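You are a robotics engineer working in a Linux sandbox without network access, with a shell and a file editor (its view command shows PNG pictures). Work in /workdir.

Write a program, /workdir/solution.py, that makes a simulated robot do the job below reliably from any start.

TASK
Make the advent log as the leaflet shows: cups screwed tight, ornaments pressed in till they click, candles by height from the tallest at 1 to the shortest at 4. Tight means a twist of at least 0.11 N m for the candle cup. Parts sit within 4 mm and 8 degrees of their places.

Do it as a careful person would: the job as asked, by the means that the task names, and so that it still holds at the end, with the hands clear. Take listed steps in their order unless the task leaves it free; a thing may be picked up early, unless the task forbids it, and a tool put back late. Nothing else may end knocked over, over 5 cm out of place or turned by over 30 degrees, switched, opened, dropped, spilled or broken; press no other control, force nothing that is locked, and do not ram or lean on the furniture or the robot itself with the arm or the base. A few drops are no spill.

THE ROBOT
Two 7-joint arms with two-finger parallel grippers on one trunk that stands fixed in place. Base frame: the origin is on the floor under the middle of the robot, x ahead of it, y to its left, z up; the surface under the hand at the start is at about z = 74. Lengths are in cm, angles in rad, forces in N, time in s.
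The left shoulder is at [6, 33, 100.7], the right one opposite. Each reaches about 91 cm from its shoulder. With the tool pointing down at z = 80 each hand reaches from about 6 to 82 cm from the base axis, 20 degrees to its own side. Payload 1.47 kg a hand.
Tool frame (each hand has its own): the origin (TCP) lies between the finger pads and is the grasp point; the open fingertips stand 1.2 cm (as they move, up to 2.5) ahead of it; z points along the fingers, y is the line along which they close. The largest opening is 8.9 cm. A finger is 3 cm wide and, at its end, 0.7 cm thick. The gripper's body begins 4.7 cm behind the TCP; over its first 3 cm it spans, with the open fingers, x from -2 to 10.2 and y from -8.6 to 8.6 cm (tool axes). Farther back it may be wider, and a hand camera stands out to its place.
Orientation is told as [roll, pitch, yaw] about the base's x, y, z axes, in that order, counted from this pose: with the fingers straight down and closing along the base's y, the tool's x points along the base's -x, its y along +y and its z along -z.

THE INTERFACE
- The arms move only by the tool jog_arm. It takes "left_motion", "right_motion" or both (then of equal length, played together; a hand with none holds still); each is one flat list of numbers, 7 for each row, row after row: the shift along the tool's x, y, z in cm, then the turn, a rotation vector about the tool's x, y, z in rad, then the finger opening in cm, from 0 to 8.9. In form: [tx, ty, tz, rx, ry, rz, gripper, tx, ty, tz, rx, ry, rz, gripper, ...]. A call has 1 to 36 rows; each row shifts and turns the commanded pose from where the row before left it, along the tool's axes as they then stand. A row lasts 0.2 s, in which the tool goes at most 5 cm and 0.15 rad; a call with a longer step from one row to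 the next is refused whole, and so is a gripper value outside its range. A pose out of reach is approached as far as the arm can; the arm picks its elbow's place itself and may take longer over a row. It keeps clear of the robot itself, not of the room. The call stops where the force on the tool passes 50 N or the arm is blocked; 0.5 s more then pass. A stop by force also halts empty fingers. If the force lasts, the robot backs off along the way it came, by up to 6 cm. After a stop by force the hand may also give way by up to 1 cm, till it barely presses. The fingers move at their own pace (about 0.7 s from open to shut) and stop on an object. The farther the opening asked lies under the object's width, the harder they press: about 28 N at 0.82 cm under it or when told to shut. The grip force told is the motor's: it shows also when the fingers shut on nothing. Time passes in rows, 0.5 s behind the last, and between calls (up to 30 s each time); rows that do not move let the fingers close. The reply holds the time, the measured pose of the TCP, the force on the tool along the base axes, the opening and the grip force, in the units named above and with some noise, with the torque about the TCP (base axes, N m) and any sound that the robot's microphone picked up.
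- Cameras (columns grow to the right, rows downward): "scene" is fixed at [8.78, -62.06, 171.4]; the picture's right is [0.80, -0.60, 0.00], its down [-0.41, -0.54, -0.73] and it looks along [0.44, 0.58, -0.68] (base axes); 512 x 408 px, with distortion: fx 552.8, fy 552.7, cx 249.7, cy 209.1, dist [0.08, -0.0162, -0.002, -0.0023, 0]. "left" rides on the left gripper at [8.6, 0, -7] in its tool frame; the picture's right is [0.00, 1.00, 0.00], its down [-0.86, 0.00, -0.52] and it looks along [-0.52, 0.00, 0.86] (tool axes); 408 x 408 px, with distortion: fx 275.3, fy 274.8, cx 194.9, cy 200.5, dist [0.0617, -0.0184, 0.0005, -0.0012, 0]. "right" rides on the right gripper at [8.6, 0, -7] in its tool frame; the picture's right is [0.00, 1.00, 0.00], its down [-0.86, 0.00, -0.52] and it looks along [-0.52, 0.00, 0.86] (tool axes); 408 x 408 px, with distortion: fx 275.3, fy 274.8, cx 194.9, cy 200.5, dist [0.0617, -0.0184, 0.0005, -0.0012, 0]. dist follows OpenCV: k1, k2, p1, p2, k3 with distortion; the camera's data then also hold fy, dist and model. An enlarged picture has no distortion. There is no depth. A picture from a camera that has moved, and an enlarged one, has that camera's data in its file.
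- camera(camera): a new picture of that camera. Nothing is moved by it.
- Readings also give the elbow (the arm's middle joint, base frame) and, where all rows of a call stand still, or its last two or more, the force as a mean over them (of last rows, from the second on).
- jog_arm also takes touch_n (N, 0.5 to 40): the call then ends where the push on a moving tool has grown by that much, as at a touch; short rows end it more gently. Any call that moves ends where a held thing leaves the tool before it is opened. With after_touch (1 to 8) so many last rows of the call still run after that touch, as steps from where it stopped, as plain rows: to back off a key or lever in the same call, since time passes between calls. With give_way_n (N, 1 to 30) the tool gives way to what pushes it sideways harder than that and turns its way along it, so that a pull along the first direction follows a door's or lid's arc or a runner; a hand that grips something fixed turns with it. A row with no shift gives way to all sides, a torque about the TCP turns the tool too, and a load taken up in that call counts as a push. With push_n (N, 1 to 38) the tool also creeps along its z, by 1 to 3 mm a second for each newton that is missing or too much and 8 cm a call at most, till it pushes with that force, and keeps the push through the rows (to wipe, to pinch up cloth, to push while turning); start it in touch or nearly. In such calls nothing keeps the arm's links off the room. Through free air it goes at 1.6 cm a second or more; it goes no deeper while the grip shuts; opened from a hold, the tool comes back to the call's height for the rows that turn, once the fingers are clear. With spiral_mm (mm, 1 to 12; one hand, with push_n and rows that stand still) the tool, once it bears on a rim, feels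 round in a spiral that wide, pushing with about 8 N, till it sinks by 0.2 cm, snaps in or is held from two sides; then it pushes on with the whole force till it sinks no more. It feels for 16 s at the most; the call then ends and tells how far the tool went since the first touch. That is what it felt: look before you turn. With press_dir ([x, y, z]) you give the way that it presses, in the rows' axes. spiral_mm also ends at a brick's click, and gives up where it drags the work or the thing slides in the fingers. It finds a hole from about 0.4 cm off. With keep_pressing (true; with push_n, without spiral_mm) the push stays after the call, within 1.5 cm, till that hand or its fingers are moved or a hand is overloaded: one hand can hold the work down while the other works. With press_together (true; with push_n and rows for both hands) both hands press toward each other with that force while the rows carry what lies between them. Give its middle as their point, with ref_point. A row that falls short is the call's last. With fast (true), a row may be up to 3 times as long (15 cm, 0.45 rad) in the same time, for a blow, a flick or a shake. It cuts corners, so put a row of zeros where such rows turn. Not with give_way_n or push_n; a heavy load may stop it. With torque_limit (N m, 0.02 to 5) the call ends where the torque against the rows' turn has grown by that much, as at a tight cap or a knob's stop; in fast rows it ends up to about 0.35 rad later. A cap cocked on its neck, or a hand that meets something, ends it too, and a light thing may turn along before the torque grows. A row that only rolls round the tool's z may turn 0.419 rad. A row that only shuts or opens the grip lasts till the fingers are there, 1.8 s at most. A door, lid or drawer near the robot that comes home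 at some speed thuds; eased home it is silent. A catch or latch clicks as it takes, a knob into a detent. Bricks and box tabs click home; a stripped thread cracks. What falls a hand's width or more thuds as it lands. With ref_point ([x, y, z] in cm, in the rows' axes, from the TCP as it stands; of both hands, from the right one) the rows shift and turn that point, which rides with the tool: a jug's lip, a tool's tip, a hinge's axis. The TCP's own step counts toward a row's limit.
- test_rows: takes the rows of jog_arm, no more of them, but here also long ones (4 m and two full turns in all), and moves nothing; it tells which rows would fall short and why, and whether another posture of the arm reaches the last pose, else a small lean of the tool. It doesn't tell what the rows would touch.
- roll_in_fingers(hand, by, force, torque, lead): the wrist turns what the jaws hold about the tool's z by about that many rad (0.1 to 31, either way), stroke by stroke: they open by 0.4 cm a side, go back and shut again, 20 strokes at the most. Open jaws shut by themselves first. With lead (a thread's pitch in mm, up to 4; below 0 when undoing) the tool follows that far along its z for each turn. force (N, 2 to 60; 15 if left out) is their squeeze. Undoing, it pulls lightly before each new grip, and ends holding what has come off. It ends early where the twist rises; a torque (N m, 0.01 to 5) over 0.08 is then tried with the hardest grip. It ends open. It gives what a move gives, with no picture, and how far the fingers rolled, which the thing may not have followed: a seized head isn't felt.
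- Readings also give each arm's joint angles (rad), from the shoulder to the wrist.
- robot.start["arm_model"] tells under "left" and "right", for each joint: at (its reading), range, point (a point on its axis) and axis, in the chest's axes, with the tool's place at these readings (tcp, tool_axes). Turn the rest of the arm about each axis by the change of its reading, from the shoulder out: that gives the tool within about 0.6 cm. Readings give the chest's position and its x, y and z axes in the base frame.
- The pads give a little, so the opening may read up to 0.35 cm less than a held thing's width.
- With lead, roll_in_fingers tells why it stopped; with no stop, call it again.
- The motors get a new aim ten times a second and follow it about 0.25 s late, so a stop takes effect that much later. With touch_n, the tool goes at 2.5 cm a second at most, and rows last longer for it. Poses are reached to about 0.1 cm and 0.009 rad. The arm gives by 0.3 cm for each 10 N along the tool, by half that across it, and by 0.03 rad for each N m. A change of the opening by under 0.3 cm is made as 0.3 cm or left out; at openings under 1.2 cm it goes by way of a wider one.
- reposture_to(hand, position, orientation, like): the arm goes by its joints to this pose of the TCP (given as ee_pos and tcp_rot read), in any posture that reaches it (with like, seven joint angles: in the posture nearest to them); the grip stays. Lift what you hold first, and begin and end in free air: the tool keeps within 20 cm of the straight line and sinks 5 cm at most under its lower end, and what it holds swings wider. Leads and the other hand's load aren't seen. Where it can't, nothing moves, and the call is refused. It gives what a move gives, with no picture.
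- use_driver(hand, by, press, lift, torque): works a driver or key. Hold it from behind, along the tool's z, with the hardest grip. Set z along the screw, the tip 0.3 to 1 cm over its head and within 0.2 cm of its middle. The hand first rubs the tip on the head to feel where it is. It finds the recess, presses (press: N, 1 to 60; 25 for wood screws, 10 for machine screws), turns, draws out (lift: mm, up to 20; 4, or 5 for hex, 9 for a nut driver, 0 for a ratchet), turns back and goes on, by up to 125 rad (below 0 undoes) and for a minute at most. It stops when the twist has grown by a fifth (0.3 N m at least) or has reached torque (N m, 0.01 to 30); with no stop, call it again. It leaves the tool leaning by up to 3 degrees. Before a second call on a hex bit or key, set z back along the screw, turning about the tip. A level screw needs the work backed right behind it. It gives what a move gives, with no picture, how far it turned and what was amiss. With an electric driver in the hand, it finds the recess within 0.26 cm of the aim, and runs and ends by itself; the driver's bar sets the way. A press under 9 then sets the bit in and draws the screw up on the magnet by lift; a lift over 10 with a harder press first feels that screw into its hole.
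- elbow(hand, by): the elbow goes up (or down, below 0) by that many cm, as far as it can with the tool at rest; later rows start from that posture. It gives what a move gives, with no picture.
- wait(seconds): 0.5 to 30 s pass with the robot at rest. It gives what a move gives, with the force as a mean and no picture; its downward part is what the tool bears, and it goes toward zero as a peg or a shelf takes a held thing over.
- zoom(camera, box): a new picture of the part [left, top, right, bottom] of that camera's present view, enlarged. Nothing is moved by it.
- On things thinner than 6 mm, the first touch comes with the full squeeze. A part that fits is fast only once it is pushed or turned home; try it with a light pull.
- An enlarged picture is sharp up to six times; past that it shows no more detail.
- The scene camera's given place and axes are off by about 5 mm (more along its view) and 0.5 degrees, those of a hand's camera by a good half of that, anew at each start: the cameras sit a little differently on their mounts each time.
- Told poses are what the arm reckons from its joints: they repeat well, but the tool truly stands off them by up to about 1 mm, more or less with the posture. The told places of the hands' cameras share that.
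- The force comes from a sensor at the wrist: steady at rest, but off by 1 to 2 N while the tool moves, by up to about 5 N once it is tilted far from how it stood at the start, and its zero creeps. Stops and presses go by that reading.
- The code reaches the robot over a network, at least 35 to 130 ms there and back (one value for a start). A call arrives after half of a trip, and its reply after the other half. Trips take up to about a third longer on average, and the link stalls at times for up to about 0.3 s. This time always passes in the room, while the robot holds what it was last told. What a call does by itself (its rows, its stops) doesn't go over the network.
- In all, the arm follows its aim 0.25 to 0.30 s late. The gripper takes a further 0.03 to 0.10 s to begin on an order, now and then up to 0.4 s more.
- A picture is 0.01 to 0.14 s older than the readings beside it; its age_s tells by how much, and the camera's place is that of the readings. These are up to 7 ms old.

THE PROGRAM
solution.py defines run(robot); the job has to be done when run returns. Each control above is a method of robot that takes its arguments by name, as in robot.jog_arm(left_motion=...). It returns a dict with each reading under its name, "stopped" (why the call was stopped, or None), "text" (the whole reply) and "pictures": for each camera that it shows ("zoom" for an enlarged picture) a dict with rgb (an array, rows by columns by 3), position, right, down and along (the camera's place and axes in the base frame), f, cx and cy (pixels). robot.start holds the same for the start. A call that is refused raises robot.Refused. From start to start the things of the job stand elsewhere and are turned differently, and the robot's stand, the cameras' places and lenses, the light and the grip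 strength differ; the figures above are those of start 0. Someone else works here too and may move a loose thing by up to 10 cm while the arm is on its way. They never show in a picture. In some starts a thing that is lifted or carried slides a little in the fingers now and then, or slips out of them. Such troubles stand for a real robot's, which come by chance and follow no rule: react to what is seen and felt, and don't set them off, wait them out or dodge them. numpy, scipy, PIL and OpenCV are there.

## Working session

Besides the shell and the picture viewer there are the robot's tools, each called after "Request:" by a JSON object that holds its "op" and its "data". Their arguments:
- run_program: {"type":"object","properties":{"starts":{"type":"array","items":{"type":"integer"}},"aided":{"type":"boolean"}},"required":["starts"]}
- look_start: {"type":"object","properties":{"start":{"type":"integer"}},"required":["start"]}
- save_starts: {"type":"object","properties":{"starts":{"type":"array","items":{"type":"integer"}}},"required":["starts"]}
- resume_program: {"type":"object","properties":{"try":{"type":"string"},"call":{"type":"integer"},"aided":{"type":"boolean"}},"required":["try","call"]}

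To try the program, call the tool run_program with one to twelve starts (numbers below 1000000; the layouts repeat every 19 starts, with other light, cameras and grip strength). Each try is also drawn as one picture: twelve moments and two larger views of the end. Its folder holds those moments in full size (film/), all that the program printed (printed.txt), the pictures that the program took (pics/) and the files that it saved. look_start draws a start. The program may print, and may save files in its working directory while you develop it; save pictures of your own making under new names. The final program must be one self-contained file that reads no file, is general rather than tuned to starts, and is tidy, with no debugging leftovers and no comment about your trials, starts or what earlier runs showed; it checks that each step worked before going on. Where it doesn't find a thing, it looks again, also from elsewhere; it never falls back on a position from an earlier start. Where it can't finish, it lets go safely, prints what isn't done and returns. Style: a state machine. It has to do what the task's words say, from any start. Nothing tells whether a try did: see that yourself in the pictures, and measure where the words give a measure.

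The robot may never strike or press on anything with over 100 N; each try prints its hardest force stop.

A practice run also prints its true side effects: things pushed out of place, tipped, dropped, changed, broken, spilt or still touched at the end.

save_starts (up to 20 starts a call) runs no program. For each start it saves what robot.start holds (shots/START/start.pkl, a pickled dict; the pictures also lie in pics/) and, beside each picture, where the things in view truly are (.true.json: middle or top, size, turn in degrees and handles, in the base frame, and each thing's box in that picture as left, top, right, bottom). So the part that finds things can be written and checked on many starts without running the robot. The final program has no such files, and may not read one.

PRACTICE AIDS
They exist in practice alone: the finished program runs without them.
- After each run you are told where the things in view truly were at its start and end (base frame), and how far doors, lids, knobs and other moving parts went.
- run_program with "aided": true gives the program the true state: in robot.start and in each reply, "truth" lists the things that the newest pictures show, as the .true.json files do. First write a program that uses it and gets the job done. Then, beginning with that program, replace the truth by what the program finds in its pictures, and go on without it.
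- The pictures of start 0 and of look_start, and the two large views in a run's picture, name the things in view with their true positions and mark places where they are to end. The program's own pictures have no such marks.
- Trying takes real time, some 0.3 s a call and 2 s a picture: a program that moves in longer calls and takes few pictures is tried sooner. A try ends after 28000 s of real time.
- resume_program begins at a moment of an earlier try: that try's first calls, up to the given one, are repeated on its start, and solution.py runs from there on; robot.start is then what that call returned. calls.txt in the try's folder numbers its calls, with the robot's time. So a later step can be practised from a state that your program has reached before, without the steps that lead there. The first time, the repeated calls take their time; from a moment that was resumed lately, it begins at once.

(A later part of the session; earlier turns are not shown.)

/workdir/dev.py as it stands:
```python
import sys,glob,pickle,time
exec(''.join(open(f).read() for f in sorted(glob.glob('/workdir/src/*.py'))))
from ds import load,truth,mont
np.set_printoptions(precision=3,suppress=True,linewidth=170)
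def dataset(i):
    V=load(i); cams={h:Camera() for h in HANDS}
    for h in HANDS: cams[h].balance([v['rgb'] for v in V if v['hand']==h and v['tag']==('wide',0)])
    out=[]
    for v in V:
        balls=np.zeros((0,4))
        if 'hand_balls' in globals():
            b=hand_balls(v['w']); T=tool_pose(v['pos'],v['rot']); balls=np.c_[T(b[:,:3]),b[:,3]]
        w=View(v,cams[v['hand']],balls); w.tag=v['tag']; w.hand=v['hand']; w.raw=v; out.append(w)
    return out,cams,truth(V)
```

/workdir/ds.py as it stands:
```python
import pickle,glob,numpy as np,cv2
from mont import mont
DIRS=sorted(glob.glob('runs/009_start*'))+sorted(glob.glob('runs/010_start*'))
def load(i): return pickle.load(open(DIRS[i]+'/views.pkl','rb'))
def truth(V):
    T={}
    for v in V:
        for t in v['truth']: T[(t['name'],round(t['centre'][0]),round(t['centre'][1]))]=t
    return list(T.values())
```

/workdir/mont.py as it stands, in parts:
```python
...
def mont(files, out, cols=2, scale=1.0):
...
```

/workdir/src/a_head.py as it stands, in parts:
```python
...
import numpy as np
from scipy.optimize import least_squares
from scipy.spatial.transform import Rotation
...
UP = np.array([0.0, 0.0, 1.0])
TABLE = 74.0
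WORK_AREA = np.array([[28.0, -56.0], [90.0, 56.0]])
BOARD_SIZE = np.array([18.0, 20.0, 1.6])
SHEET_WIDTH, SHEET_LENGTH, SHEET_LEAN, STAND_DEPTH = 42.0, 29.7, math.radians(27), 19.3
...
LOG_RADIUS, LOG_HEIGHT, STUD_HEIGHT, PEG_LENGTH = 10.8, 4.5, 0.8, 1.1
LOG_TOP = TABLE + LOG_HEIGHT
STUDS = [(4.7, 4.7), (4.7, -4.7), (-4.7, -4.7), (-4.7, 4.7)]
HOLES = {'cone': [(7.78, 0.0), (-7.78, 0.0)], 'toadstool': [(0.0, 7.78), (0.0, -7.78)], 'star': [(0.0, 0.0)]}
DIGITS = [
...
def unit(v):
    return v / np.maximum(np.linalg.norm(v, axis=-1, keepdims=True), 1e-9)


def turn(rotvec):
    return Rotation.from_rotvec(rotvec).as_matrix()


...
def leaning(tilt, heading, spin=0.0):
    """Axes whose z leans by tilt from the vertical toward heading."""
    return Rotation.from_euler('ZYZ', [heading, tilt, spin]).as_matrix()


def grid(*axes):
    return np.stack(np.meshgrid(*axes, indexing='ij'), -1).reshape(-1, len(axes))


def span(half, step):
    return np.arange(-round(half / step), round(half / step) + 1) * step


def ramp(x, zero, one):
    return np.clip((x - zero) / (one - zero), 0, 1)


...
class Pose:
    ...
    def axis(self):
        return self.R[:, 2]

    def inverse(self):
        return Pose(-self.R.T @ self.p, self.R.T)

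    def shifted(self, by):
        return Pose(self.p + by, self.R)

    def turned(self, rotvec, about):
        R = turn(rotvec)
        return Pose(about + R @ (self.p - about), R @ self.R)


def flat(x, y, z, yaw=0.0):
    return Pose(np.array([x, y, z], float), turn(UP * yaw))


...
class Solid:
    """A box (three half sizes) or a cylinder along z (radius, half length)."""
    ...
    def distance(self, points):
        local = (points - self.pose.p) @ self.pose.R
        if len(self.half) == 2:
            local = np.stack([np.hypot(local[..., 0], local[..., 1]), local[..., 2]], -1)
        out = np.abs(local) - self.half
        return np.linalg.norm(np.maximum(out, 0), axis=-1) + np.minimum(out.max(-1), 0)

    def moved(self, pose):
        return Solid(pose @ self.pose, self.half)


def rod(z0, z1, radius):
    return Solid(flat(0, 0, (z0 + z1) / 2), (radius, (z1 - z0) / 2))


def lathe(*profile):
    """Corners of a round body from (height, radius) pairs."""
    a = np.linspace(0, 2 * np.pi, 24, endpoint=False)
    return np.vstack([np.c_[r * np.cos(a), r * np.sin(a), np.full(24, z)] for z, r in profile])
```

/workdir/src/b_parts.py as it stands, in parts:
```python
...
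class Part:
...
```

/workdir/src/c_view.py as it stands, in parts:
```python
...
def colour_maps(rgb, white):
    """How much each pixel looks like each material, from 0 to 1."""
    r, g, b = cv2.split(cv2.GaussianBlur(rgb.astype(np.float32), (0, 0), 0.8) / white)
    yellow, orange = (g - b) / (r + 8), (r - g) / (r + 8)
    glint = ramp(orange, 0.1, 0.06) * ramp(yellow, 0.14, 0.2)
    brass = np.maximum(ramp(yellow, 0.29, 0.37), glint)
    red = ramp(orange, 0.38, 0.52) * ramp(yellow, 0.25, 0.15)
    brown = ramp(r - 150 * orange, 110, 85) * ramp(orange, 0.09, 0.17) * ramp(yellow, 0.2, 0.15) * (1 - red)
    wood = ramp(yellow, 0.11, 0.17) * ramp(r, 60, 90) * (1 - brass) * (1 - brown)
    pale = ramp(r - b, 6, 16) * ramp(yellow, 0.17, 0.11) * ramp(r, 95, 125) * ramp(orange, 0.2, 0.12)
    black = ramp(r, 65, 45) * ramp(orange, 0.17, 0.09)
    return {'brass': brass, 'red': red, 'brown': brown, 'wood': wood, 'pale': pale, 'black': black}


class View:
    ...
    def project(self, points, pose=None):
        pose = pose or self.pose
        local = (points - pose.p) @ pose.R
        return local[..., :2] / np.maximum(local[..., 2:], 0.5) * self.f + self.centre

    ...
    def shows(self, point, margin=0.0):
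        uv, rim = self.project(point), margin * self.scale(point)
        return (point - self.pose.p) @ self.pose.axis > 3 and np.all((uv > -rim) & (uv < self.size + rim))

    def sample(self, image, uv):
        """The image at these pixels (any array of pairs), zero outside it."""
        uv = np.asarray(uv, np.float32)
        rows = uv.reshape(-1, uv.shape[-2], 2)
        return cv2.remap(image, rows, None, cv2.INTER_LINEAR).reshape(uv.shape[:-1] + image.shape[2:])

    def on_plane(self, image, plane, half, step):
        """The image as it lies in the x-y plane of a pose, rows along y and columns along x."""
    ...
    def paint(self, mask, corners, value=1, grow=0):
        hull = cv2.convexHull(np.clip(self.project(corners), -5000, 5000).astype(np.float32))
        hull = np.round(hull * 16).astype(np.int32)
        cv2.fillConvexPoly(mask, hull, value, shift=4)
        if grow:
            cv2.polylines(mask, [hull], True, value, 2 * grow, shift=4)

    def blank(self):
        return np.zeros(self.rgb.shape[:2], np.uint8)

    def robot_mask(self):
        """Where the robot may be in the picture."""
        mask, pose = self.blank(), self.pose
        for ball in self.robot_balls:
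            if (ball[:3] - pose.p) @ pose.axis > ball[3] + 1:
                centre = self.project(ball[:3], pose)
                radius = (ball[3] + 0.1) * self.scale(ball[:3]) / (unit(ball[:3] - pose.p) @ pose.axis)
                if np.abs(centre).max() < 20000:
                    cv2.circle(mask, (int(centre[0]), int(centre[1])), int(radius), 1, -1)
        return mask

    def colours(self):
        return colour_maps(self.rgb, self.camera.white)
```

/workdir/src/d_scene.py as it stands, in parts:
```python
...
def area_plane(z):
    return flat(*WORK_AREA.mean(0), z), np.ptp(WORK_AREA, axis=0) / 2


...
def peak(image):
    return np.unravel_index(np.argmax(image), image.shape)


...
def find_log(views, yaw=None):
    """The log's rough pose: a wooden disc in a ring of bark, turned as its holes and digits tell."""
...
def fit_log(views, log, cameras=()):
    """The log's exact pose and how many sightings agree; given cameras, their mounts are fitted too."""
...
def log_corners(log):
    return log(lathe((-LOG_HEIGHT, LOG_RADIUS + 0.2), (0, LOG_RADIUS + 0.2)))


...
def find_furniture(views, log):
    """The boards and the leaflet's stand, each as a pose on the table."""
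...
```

View /workdir/v/a.png

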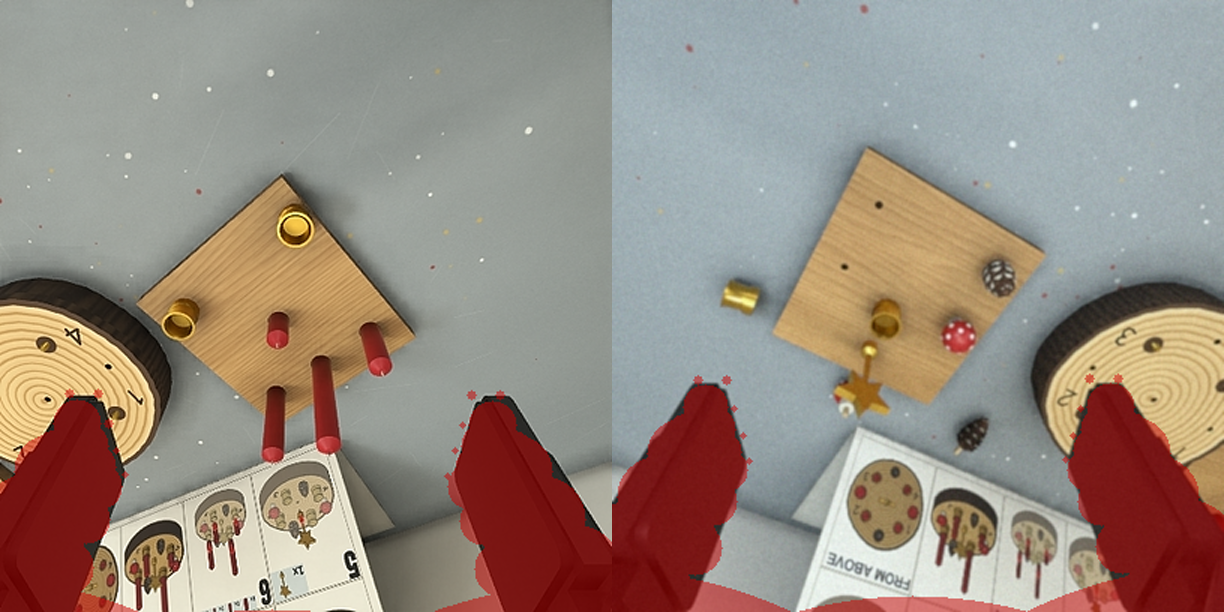

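```bash
cd /workdir; sed -i '/^    print(score)$/d' src/d_scene.py; sed -i 's/(ball\[3\] + 0.1) \* self.scale/(ball[3] + 0.3) * self.scale/' src/c_view.py
cat >> src/d_scene.py <<'E'


@dataclass
class Scene:
    """Where everything was last seen."""
    log: Pose = None
    boards: list = field(default_factory=list)
    leaflet: Pose = None
    parts: list = field(default_factory=list)

    @property
    def log_solid(self):
        return rod(-LOG_HEIGHT, 0, LOG_RADIUS).moved(self.log)

    @property
    def board_solids(self):
        return [Solid(board.shifted(UP * BOARD_SIZE[2] / 2), BOARD_SIZE / 2) for board in self.boards]

    @property
    def leaflet_solids(self):
        sheet = self.leaflet @ Pose(np.zeros(3), turn([0, SHEET_LEAN, 0])) @ flat(1.5, 0, SHEET_LENGTH / 2)
        return [Solid(sheet, (2.2, SHEET_WIDTH / 2 + 0.5, SHEET_LENGTH / 2)),
                Solid(self.leaflet @ flat(STAND_DEPTH / 2, 0, 0), (STAND_DEPTH / 2, SHEET_WIDTH / 2 + 0.5, 0.3))]

    def stud(self, k):
        return self.log @ flat(*STUDS[k], 0)
E
cat > src/e_find.py <<'E'


# ---------------------------------------------------------------- finding the parts

COLOURS = ('brass', 'red', 'brown', 'pale', 'peg')
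VOXEL = 0.5


def read_colours(view, scene, point=None, held=False):
    """Stores for each colour where the view shows it (+100), shows none of it (-100) or cannot tell (0)."""
    pose = view.pose
    if point is None:
        point = pose.p + pose.axis * (pose.p[2] - TABLE) / max(-pose.axis[2], 0.5)
    maps, robot = view.colours(), view.robot_mask()
    speckle = cv2.getStructuringElement(cv2.MORPH_ELLIPSE, (int(0.25 * view.scale(point)) * 2 + 3,) * 2)
    dark_sides, view.log_mask = view.blank(), view.blank()
    if not held:
        for board in scene.board_solids:
            corners = board.pose(grid(*[(-h, h) for h in board.half + 0.1]))
            view.paint(dark_sides, corners)
            view.paint(dark_sides, board.pose(grid(*[(-h, h) for h in board.half[:2] - 0.25], [board.half[2]])), 0)
        view.paint(dark_sides, log_corners(scene.log))
        view.paint(dark_sides, scene.log(lathe((0, LOG_RADIUS - 1.0))), 0)
        view.paint(view.log_mask, log_corners(scene.log))
    brass = maps['brass']
    red = cv2.morphologyEx(maps['red'], cv2.MORPH_CLOSE, speckle)
    brown = cv2.morphologyEx(maps['brown'] * (1 - dark_sides), cv2.MORPH_CLOSE, speckle)
    ground = np.clip(1 - brass - red - brown, 0, 1)
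    if not held:
        ground, brown = ground * (1 - robot), brown * (1 - robot)
    bright = ground * np.clip(1 - maps['black'] - maps['brown'], 0, 1)
    layers = (brass - ground, red - ground, brown - bright * (1 - maps['pale']),
              bright * (2 * maps['pale'] - 1), bright * (2 * maps['wood'] - 1))
    view.evidence = {colour: np.round(100 * layer).astype(np.int8) for colour, layer in zip(COLOURS, layers)}
    return view


def outline(view, kind, pose):
    """For each piece: its colour, and points of the part's outline with their outward normals in the picture."""
    hulls, spacing = [], max(0.25 * view.scale(pose.p), 3)
    for colour, corners in kind.pieces:
        corners = pose(corners)
        uv = view.project(corners)
        order = cv2.convexHull(uv.astype(np.float32), returnPoints=False)[:, 0]
        order = np.append(order, order[0])
        edges = np.diff(uv[order], axis=0)
        hulls.append((colour, corners[order], uv[order], unit(edges[:, ::-1] * [1, -1]), np.hypot(*edges.T) + 1e-9))
    for k, (colour, corners, uv, normals, lengths) in enumerate(hulls):
        ends = np.cumsum(lengths)
        along = np.arange(spacing / 2, ends[-1], spacing)
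        edge = np.searchsorted(ends, along)
        back = ((ends[edge] - along) / lengths[edge])[:, None]
        pixels = uv[edge] * back + uv[edge + 1] * (1 - back)
        free = np.ones(len(edge), bool)
        for _, _, other, walls, _ in hulls[:k] + hulls[k + 1:]:
            free &= (pixels @ walls.T - np.sum(other[:-1] * walls, 1)).max(1, initial=-1) > 0.1
        if free.any():
            yield colour, (corners[edge] * back + corners[edge + 1] * (1 - back))[free], normals[edge[free]]


def hidden_by(solids, points, eye):
    """Which points lie behind the top of one of these flat things."""
    hidden = np.zeros(len(points), bool)
    for solid in solids:
        below = solid.pose.p[2] + solid.half[-1] - points[:, 2]
        if below.max() > 0:
            crossing = points + (eye - points) * (below / (eye[2] - points[:, 2]))[:, None]
            hidden |= (below > 0) & (solid.distance(crossing) < 0.15)
    return hidden


def edge_misses(view, kind, pose, reach, screens):
    """Outline points, the direction in space in which each is measured, its miss in cm and its weight."""
    eye, scale = view.pose, view.scale(pose(UP * kind.body))
    step = max(reach * scale / 8, 0.6)
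    steps = np.arange(-11, 12) * step
    rows = []
    for colour, points, normals in outline(view, kind, pose):
        uv = view.project(points, eye)
        image = view.evidence[colour].astype(np.int16)
        sums = np.cumsum(view.sample(image, uv[:, None] + steps[:, None] * normals[:, None]), 1) / 300
        inside, outside = sums[:, 3:-3] - sums[:, :-6], sums[:, 6:] - sums[:, 3:-3]
        contrast, each = inside - outside, np.arange(len(uv))
        best = np.argmax(contrast[:, 1:-1] - 0.03 * abs(np.arange(-7, 8)), 1) + 1
        a, b, c = (contrast[each, best + k] for k in (-1, 0, 1))
        miss = (best - 7.5 + np.clip((c - a) / (2 * np.maximum(2 * b - a - c, 0.05)), -1, 1)) * step
        weight = np.clip(np.minimum(inside[each, best], -outside[each, best]), 0, 1)
        weight[hidden_by(screens, points, eye.p)] = 0
        ways = np.c_[normals, -np.sum(normals * (uv - view.centre), 1) / view.f] @ eye.R.T
        rows.append(np.c_[points, ways, miss * ((points - eye.p) @ eye.axis) / view.f, weight / (0.03 + 1 / scale) ** 2])
    return np.vstack(rows) if rows else np.zeros((0, 8))


def fit_part(kind, pose, views, screens=(), reaches=(0.7, 0.7, 0.5, 0.4, 0.3, 0.2, 0.2)):
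    """Moves the pose till the part's outline lies on the colour edges of all views."""
    for reach in reaches:
        rows = np.vstack([edge_misses(view, kind, pose, reach, screens) for view in views])
        middle, miss = pose(UP * kind.body), rows[:, 6]
        J = np.c_[rows[:, 3:6], np.cross(rows[:, :3] - middle, rows[:, 3:6])]
        x = np.zeros(6)
        for softness in (1.0, 0.4, 0.25):
            weight = rows[:, 7] / (1 + ((miss - J @ x) / (softness * reach)) ** 2)
            x = np.linalg.solve(J.T @ (J * weight[:, None]) + np.diag([20] * 3 + [40] * 3), J.T @ (weight * miss))
        pose = pose.turned(x[3:], middle).shifted(x[:3])
    return pose


def coverage(view, kind, pose):
    """Area in cm2 of the part's shape that shows its colours less what shows none, and the area that tells."""
    middle, masks = pose(UP * kind.body), {}
    for colour, corners in kind.pieces:
        if colour != 'peg':
            view.paint(masks.setdefault(colour, view.blank()), pose(corners))
    if 'pale' in masks:
        masks['pale'][masks['red'] > 0] = 0
    agrees = tells = 0.0
    for colour, mask in masks.items():
        x, y, w, h = cv2.boundingRect(mask)
        window = np.s_[y:y + h, x:x + w]
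        seen = view.evidence[colour][window] * mask[window].astype(np.float32) / 100
        if middle[2] < LOG_TOP:
            seen = np.maximum(seen, view.log_mask[window] - 1.0)
        share = 1.0 if colour == kind.colour else 0.5
        agrees, tells = agrees + share * seen.sum(), tells + share * np.abs(seen).sum()
    return np.array([agrees, tells]) / view.scale(middle) ** 2


def support(views, kind, pose):
    return sum(coverage(view, kind, pose) for view in views)


def resting_turns(kind):
    """Ways in which the part may stand, lie or lean."""
    degrees = {'cup': (40, 86, 135, 180), 'cone': (45, 78, 105, 140), 'toadstool': (35, 70, 99, 127, 157, 180),
               'star': (55, 78, 93), 'candle': (75, 90)}[kind.family]
    spins = np.radians((0, 45, 90, 135)) if kind is STAR else (0,)
    count = 24 if kind.family in ('star', 'candle') else 12
    headings = np.linspace(0, 2 * np.pi, count, endpoint=False)
    turns = [leaning(0, heading) for heading in (headings[:count // 2] if kind is STAR else [0])]
    turns += [leaning(math.radians(tilt), heading, spin) for tilt in degrees for spin in spins
              for heading in (headings if tilt < 180 else [0])]
    return np.array(turns)


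def inner_points(kind):
    """Points that fill the part's coloured body, from its middle."""
    points = grid(span(2.5, VOXEL), span(2.5, VOXEL), np.arange(VOXEL / 2, kind.length, VOXEL))
    inside = np.min([solid.distance(points) for solid in kind.solids], 0) < -0.1
    lowest = min(corners[:, 2].min() for colour, corners in kind.pieces if colour == kind.colour)
    return points[inside & (points[:, 2] > lowest)] - UP * kind.body


class Votes:
    """For each small cube over the table, how well the views agree that it has a part's colour."""

    def __init__(self, views, scene):
        self.origin = np.append(WORK_AREA[0], TABLE + VOXEL / 2)
        heights = self.origin[2] + np.arange(38) * VOXEL
        total = 0
        for view in views:
            high = np.dstack([view.evidence[colour] for colour in COLOURS[:3]]).astype(np.int16)
            low = np.where(view.log_mask[..., None], np.maximum(high, 0), high)
            seen = np.array([view.on_plane(low if z < LOG_TOP else high, *area_plane(z), VOXEL) for z in heights])
            total = total + np.array([seen, np.abs(seen)])
        self.volume = ((1.5 * total[0] - 0.5 * total[1]) / (total[1] + np.float32(100))).astype(np.float32).transpose(3, 2, 1, 0)
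        self.points = (self.origin + grid(*map(np.arange, self.volume.shape[1:])) * VOXEL).astype(np.float32)
        for solid in [scene.log_solid, *scene.board_solids, *scene.leaflet_solids]:
            self.clear(solid, 0.0)

    def clear(self, solid, margin):
        filled = self.volume.max(0) > 0
        filled[filled] = solid.distance(self.points[filled.ravel()]) < margin
        self.volume[:, filled] = 0

    def best(self):
        """The colour and place of the strongest lump, and its strength."""
        smooth = uniform_filter(np.maximum(self.volume, 0), (0, 3, 3, 3))
        colour, *index = peak(smooth)
        return COLOURS[colour], self.origin + np.array(index) * VOXEL, smooth.max()

    def climb(self, kind, seed):
        """The poses near the seed in which the part takes in most votes, best first, with these votes."""
        volume, turns = self.volume[COLOURS.index(kind.colour)], resting_turns(kind)
        filling = inner_points(kind)
        thinning = max(1, len(filling) // 70) | 1
        shapes = filling[::thinning] @ turns.transpose(0, 2, 1) / VOXEL
        middles = np.tile((seed - self.origin) / VOXEL, (len(turns), 1))
        for _ in range(14):
            moves = np.concatenate([np.tile(np.vstack([[0, 0, 0], np.eye(3), -np.eye(3)]), (len(turns), 1, 1)),
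                                    turns[:, None, :, 2] * [[2], [-2]]], 1)
            index = np.round((middles[:, None] + moves)[:, :, None] + shapes[:, None]).astype(int)
            inside = np.clip(index, 0, np.array(volume.shape) - 1)
            votes = np.where(index[..., 2] < 0, -2, volume[inside[..., 0], inside[..., 1], inside[..., 2]]).sum(2)
            if not votes.argmax(1).any():
                break
            middles += moves[np.arange(len(turns)), votes.argmax(1)]
        votes = votes.max(1) * thinning
        return [(votes[k], Pose(self.origin + middles[k] * VOXEL - turns[k][:, 2] * kind.body, turns[k]))
                for k in np.argsort(-votes)]


def best_pose(kind, guesses, views, screens):
    """Fits the part from each guess, then from the other resting turns that look best; (support, pose)."""
    def fitted(pose):
        pose = fit_part(kind, pose, views, screens)
        return support(views, kind, pose), pose

    best = max(map(fitted, guesses), key=lambda found: found[0][0])
    if kind.family not in ('star', 'candle'):
        middle = best[1](UP * kind.body)
        others = [Pose(middle - R[:, 2] * kind.body, R) for R in resting_turns(kind)]
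        others.sort(key=lambda pose: -support(views, kind, pose)[0])
        best = max([best, *map(fitted, others[:3])], key=lambda found: found[0][0])
    if kind in (CUP, CONE):
        flipped = best[1].turned(best[1].R[:, 0] * np.pi, best[1](UP * kind.body))
        best = max([best, fitted(flipped)], key=lambda found: found[0][0])
    return best


def explain_away(part, views):
    """Takes a part's own pixels out of the views, so that they count for no other."""
    for view in views:
        mask = view.blank()
        for _, corners in part.kind.pieces:
            view.paint(mask, part.pose(corners), grow=1)
        for colour, image in view.evidence.items():
            image[(mask > 0) & ((image < 0) | (colour in (part.kind.colour, 'brown')))] = 0


def find_parts(views, scene, wanted, known=()):
    """Looks for the wanted kinds of parts, besides the known parts, in views from several places."""
    for view in views:
        read_colours(view, scene)
    for part in known:
        explain_away(part, views)
    votes, wanted, found = Votes(views, scene), list(wanted), []
    screens = [scene.log_solid, *scene.board_solids]
    for solid in [solid for part in known for solid in part.solids]:
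        votes.clear(solid, 0.5)
    for _ in range(3 * len(wanted) + 10):
        for k, colour in enumerate(COLOURS[:3]):
            votes.volume[k] *= any(kind.colour == colour for kind in wanted)
        colour, seed, strength = votes.best()
        if not wanted or strength < 0.25:
            break
        near = [view for view in views if view.shows(seed, 1.0)]
        climbs = {kind: votes.climb(kind, seed) for kind in dict.fromkeys(wanted) if kind.colour == colour}
        most = max(poses[0][0] for poses in climbs.values())
        fits = [(*best_pose(kind, [pose for _, pose in poses[:4 if kind is STAR else 1]], near, screens), kind)
                for kind, poses in climbs.items() if poses[0][0] > 0.6 * most]
        (agrees, tells), pose, kind = max(fits, key=lambda fit: fit[0][0], default=((0, 0), None, None))
        if DEBUG: print(colour, seed, strength, [(f[2].name, f[0]) for f in fits])
        if agrees > max(0.6 * tells, 7.0):
            found.append(Part(kind, pose))
            wanted.remove(kind)
            explain_away(found[-1], views)
            for solid in found[-1].solids:
                votes.clear(solid, 0.7)
        votes.clear(rod(-1, 1, 1).moved(flat(*seed)), 0.0)
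    return found
E
sed -i 's/^from scipy.optimize/from scipy.ndimage import uniform_filter\nfrom scipy.optimize/' src/a_head.py
sed -i 's/^np.set_printoptions/DEBUG=0\nnp.set_printoptions/' dev.py
cat >> dev.py <<'E'
def setup(i):
    W,cams,T=dataset(i); sc=Scene()
    log=find_log([w for w in W if w.tag[0]=='log'])
    sc.log,n=fit_log([w for w in W if w.tag[0] in('log','tile')],log,list(cams.values()))
    sc.boards,sc.leaflet=find_furniture([w for w in W if w.tag[0]=='wide'],sc.log)
    return W,cams,T,sc
def tname(k): return {'cup':'candle cup','cone':'frosted cone','toadstool':'wooden toadstool','star':'star pick'}.get(k.name,k.name)
def compare(p,T):
    c=p.pose(UP*p.kind.length/2)
    t=min((t for t in T if t['name']==tname(p.kind)),key=lambda t:np.linalg.norm(c-t['centre']))
    return c-t['centre'],np.degrees(p.tilt)-t['tilt'],t
def draw(view,parts,scale=1):
    im=cv2.resize(view.rgb[...,::-1],None,fx=scale,fy=scale)
    for p in parts:
        if view.shows(p.middle,3):
            for col,P,n in outline(view,p.kind,p.pose):
                for u in (view.project(P)+.5)*scale-.5: cv2.circle(im,(int(round(u[0]*16)),int(round(u[1]*16))),14,(0,255,0),-1,cv2.LINE_AA,4)
    return im
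E
cat > t8.py <<'E'
from dev import *
import dev
dev.DEBUG=len(sys.argv)==2
for i in map(int,sys.argv[1:]):
    W,cams,T,sc=setup(i); t0=time.time()
    P=find_parts([w for w in W if w.tag[0]=='tile' or w.tag==('wide',2)],sc,KIT)
    print(i,len(P),'%.1f s'%(time.time()-t0))
    for p in P:
        d,a,t=compare(p,T)
        if dev.DEBUG or abs(d).max()>.25 or abs(a)>5: print('   ',p.kind.name,t['centre'],t['tilt'],d,round(a))
    sc.parts=P; pickle.dump([(p.kind.name,p.pose.p,p.pose.R) for p in P],open('v/parts%d.pkl'%i,'wb'))
E
python3 t8.py 1
```

```text
red [ 58.   -26.    77.75] 0.80422795 [('toadstool', array([27.885, 34.567])), ('short candle', array([ 7.575, 41.762])), ('shortest candle', array([16.164, 29.777]))]
brown [ 53.   -20.5   75.75] 0.7999554 [('cone', array([27.33 , 36.922]))]
red [63.   18.5  76.25] 0.76868623 [('toadstool', array([ 9.548, 20.905])), ('shortest candle', array([12.586, 22.173]))]
red [67.5  11.   76.25] 0.7655382 [('tallest candle', array([27.523, 54.571])), ('tall candle', array([37.869, 45.091])), ('short candle', array([35.456, 37.97 ]))]
red [69.5  16.5  77.75] 0.7623464 [('tallest candle', array([31.3  , 38.829])), ('short candle', array([24.023, 27.409]))]
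brass [48.   13.5  75.25] 0.756862 [('cup', array([15.779, 33.256]))]
red [ 52.5  -39.5   77.75] 0.75 [('toadstool', array([19.417, 26.635])), ('short candle', array([ 7.646, 27.225])), ('shortest candle', array([14.63 , 20.491]))]
brass [ 71.   -24.    75.25] 0.7431813 [('cup', array([13.954, 27.242]))]
red [71.   22.5  76.25] 0.73424464 [('short candle', array([12.899, 18.72 ])), ('shortest candle', array([12.968, 14.642]))]
red [63.   18.5  77.75] 0.69753087 [('short candle', array([-0.077, 32.576]))]
brown [ 59.   -38.    78.25] 0.6761642 [('cone', array([13.206, 15.332]))]
brass [ 68.5  -37.5   76.75] 0.66960096 [('cup', array([13.17 , 17.658]))]
brass [61.5  23.5  78.25] 0.6666667 [('cup', array([14.432, 16.822]))]
brass [61.5  24.   79.75] 0.65354633 [('cup', array([-4.537,  4.537]))]
brass [ 64.5  -31.5   76.75] 0.60999525 [('star', array([13.639, 18.168]))]
brass [ 72.   -24.5   74.25] 0.6093554 [('cup', array([13.954, 27.242]))]
brass [47.   14.   75.75] 0.5440063 [('cup', array([12.833, 30.158]))]
red [63.   19.   79.25] 0.5428817 []
red [70.5  23.   81.75] 0.53995985 [('short candle', array([-2.709,  8.762]))]
brass [ 72.   -24.    75.75] 0.5218115 [('cup', array([13.885, 27.262]))]
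red [ 52.5  -29.5   90.75] 0.50160664 []
red [ 53.   -29.    89.25] 0.5 []
red [74.   13.   80.75] 0.5 [('short candle', array([-3.497,  3.497]))]
red [74.5  12.5  78.25] 0.5 [('short candle', array([-3.442,  3.442]))]
red [76.   11.5  78.75] 0.5 [('short candle', array([-3.583,  3.583]))]
red [77.   10.5  77.25] 0.5 [('short candle', array([-4.016,  4.016]))]
red [77.5  10.   75.75] 0.5 [('short candle', array([-3.707,  3.707]))]
red [ 49.   -37.    92.75] 0.49952516 [('short candle', array([-5.908,  5.914]))]
brass [ 68.5  -37.5   79.75] 0.48744068 [('cup', array([-5.35 ,  5.358]))]
brass [ 68.5  -37.    87.25] 0.48626015 []
red [ 49.5  -37.    91.25] 0.48080984 [('short candle', array([-5.252,  5.26 ]))]
brass [54.5  28.5  92.25] 0.47634384 []
brass [ 68.5  -37.    88.75] 0.46738544 []
brass [47.5  13.5  74.25] 0.4617475 [('cup', array([15.779, 33.256]))]
brass [ 70.5  -24.    76.25] 0.45651057 [('cup', array([13.954, 27.242]))]
brass [47.   21.   87.75] 0.4538927 []
red [75.   12.   79.75] 0.44444445 [('short candle', array([-3.743,  3.743]))]
red [73.   13.5  82.25] 0.4404563 [('short candle', array([-5.993,  5.993]))]
red [75.5  11.   77.25] 0.43198922 [('short candle', array([-3.767,  3.767]))]
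red [69.5   9.5  77.75] 0.4282128 [('short candle', array([-5.97,  5.97]))]
brass [48.5  14.   75.75] 0.4279628 [('cup', array([15.745, 33.16 ]))]
brass [47.   20.   85.75] 0.42724484 []
brass [47.   22.   89.25] 0.42537275 []
red [68.   -7.5  92.75] 0.42425016 [('short candle', array([-0.355,  0.364]))]
red [68.   18.   87.75] 0.4197531 [('short candle', array([-3.762,  3.762]))]
brass [ 68.5  -37.    90.25] 0.41960868 []
brass [46.5  24.   92.75] 0.40770563 []
red [64.   21.   83.75] 0.39710477 []
brass [46.5  23.   90.75] 0.3870574 []
1 10 10.2 s
    toadstool [57.5, -26.2, 76.8] 0 [ 0.196 -0.067  1.695] 171
    cone [52.5, -20.2, 75.5] 106 [ 0.063  0.131 -0.197] -3
    tall candle [67.5, 10.8, 79.4] 0 [0.095 0.038 0.09 ] 2
    tallest candle [69.2, 16.6, 80.6] 0 [0.042 0.034 0.161] 1
    toadstool [52.6, -38.9, 76.8] 0 [0.343 0.214 1.545] 151
    shortest candle [63.0, 18.4, 76.9] 0 [7.964 3.983 0.985] 1
    cone [59.0, -38.1, 77.2] 0 [ 0.089 -0.009 -0.492] 177
    cup [68.6, -37.5, 77.0] 0 [ 0.168 -0.092 -0.217] 176
    cup [61.8, 23.5, 77.0] 0 [-0.026  0.02  -0.066] 1
    star [64.7, -31.4, 79.9] 0 [0.089 0.044 0.023] 0
```

```bash
cd /workdir; cat > t9.py <<'E'
from dev import *
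W,cams,T,sc=setup(1)
K={k.name:k for k in KIT}
P=[Part(K[n],Pose(p,R)) for n,p,R in pickle.load(open('v/parts1.pkl','rb'))]
vs=[w for w in W if w.tag[0]=='tile' or w.tag==('wide',2)]
ims=[]
for pt in ([48,13.5,75.4],[57.5,-26.2,77.7],[63,18.4,77]):
  k=0
  for w in vs:
    if w.shows(np.array(pt),0) and k<6:
        read_colours(w,sc); u=w.project(np.array(pt)); s=int(w.scale(np.array(pt))*8); k+=1
        e=np.dstack([w.evidence[c].astype(int)+128 for c in ('brown','brass','red')]).astype(np.uint8)
        ims+= [cv2.resize(cv2.getRectSubPix(x,(s,s),tuple(u)),(200,200)) for x in (draw(w,P),e)]
mont(ims,'v/a.png',8,1)
E
python3 t9.py
```

```text
(no output)
```

View /workdir/v/a.png

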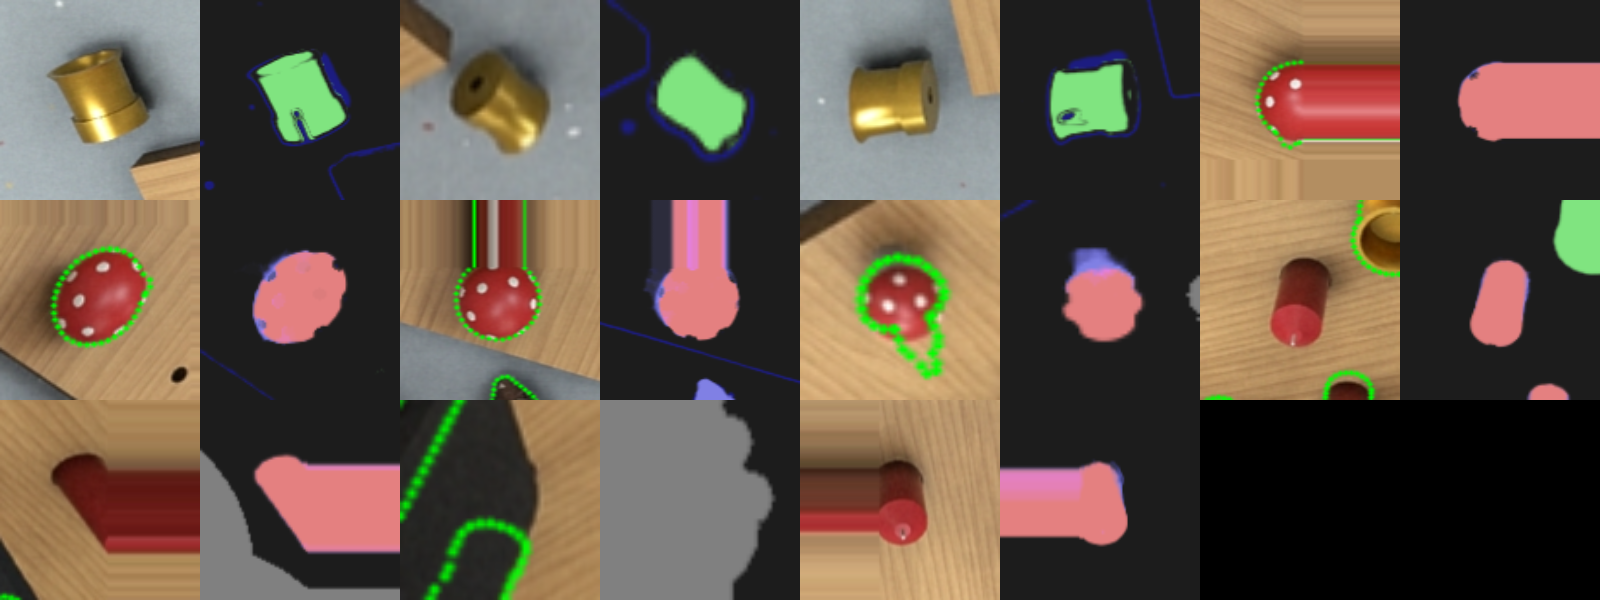

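```bash
cd /workdir; python3 - <<'E'
s=open('src/c_view.py').read()
s=s.replace("glint = ramp(orange, 0.1, 0.06) * ramp(yellow, 0.14, 0.2)","glint = ramp(yellow - 1.6 * orange, -0.02, 0.04) * ramp(yellow, 0.13, 0.19) * ramp(r, 25, 45)")
open('src/c_view.py','w').write(s)
E
cat > t10.py <<'E'
from dev import *
K={tname(k):k for k in KIT}
out={}; ims={}
for i in range(19):
    W,cams,T,sc=setup(i); scr=[sc.log_solid,*sc.board_solids]
    for t in T:
        if t['name'] not in K: continue
        k=K[t['name']]; c=np.array(t['centre'])
        vs=[read_colours(w,sc,c) for w in W if w.tag[0]=='part' and np.linalg.norm(np.array(w.tag[3])-c)<.5]
        if len(vs)<2: continue
        tl=np.radians(t['tilt']); G=[]
        for hd in np.radians(np.arange(0,360,15 if t['tilt'] or k is STAR else 360)):
            for sp in ((0,np.pi/2) if k is STAR and tl else (0,)):
                R=leaning(tl,hd,sp); G.append(Pose(c-R[:,2]*k.length/2,R))
        p=max(G,key=lambda p:support(vs,k,p)[0]); p=fit_part(k,p,vs,scr); p=fit_part(k,p,vs,scr,(.2,.2,.15))
        rows=np.vstack([edge_misses(v,k,p,.25,scr) for v in vs]); rows=rows[rows[:,7]>100]
        loc=p.inverse()(rows[:,:3]+rows[:,3:6]*rows[:,6:7])
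        d,a,_=compare(Part(k,p),T)
        out.setdefault(k.name,[]).append((i,t,p.p,p.R,loc,d,a,support(vs,k,p)))
        if t['tilt'] or k.family in('candle','star'): ims.setdefault(k.family,[]).append(draw(vs[0],[Part(k,p)]))
pickle.dump(out,open('v/fits.pkl','wb'))
pics=[]
for n in ('cup','cone','toadstool','star','shortest candle'):
    sc_=90 if n!='star' else 60
    im=np.full((720,330,3),255,np.uint8)
    for z in np.arange(0,12,.5): cv2.line(im,(0,int(700-z*sc_)),(330,int(700-z*sc_)),(200,200,200) if z%1 else (150,150,150))
    for r in np.arange(0,4,.5): cv2.line(im,(int(10+r*sc_),0),(int(10+r*sc_),720),(200,200,200) if r%1 else (150,150,150))
    for o in out[n]:
        L=o[4]; r=np.hypot(L[:,0],L[:,1])
        if n=='star': r=np.where(L[:,2]>5.8,abs(L[:,0]),r)
        if n in('cup','cone','toadstool') and o[1]['tilt']==0: continue
        for a,b in zip(r,L[:,2]): cv2.circle(im,(int(10+a*sc_),int(700-b*sc_)),0,(255,0,0),-1)
    pics.append(im)
mont(pics,'v/a.png',5,1)
mont(ims['cup'][:4]+ims['cone'][:4]+ims['toadstool'][:4]+ims['star'][9:12]+ims['candle'][3:4],'v/b.png',4,.9)
for n,o in out.items():
    for up in (1,0):
        q=[x for x in o if (x[1]['tilt']==0)==up]
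        if q: print(n,up,len(q),np.mean([x[5] for x in q],0),np.std([x[5] for x in q],0),'tilt err %.1f %.1f max %.1f'%(np.mean([x[6] for x in q]),np.std([x[6] for x in q]),max(abs(x[6]) for x in q)),'min q %.2f'%min(x[7][0]/x[7][1] for x in q))
E
time python3 t10.py
```

```text
tallest candle 1 19 [0.1   0.016 0.128] [0.136 0.086 0.078] tilt err 1.3 1.5 max 6.1 min q 0.70
tall candle 1 19 [0.012 0.068 0.105] [0.12  0.144 0.078] tilt err 1.1 1.6 max 7.4 min q 0.75
short candle 1 19 [0.017 0.059 0.122] [0.094 0.074 0.174] tilt err 1.6 1.0 max 4.9 min q 0.57
shortest candle 1 19 [0.017 0.046 0.136] [0.08  0.076 0.056] tilt err 1.3 1.0 max 3.9 min q 0.64
cup 1 55 [ 0.056  0.018 -0.041] [0.109 0.087 0.127] tilt err 2.4 1.9 max 10.3 min q 0.57
cup 0 21 [ 0.059 -0.007 -0.024] [0.077 0.103 0.088] tilt err -2.3 3.3 max 10.5 min q 0.73
cone 1 20 [0.023 0.004 0.082] [0.043 0.074 0.083] tilt err 1.5 0.7 max 2.7 min q 0.89
cone 0 18 [ 0.018  0.002 -0.009] [0.059 0.069 0.066] tilt err 1.8 1.5 max 4.4 min q 0.76
toadstool 1 28 [ 0.016 -0.045  0.203] [0.053 0.073 0.032] tilt err 4.3 2.1 max 10.2 min q 0.88
toadstool 0 10 [ 0.03   0.048 -0.006] [0.07  0.052 0.081] tilt err -0.2 1.8 max 4.2 min q 0.33
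star 1 13 [ 0.014 -0.004  0.113] [0.056 0.052 0.053] tilt err 0.3 0.2 max 0.8 min q 0.83
star 0 6 [ 0.022  0.018 -0.02 ] [0.066 0.075 0.036] tilt err -0.4 0.6 max 1.3 min q 0.77
real	0m43.289s
user	0m41.870s
sys	0m0.494s
```

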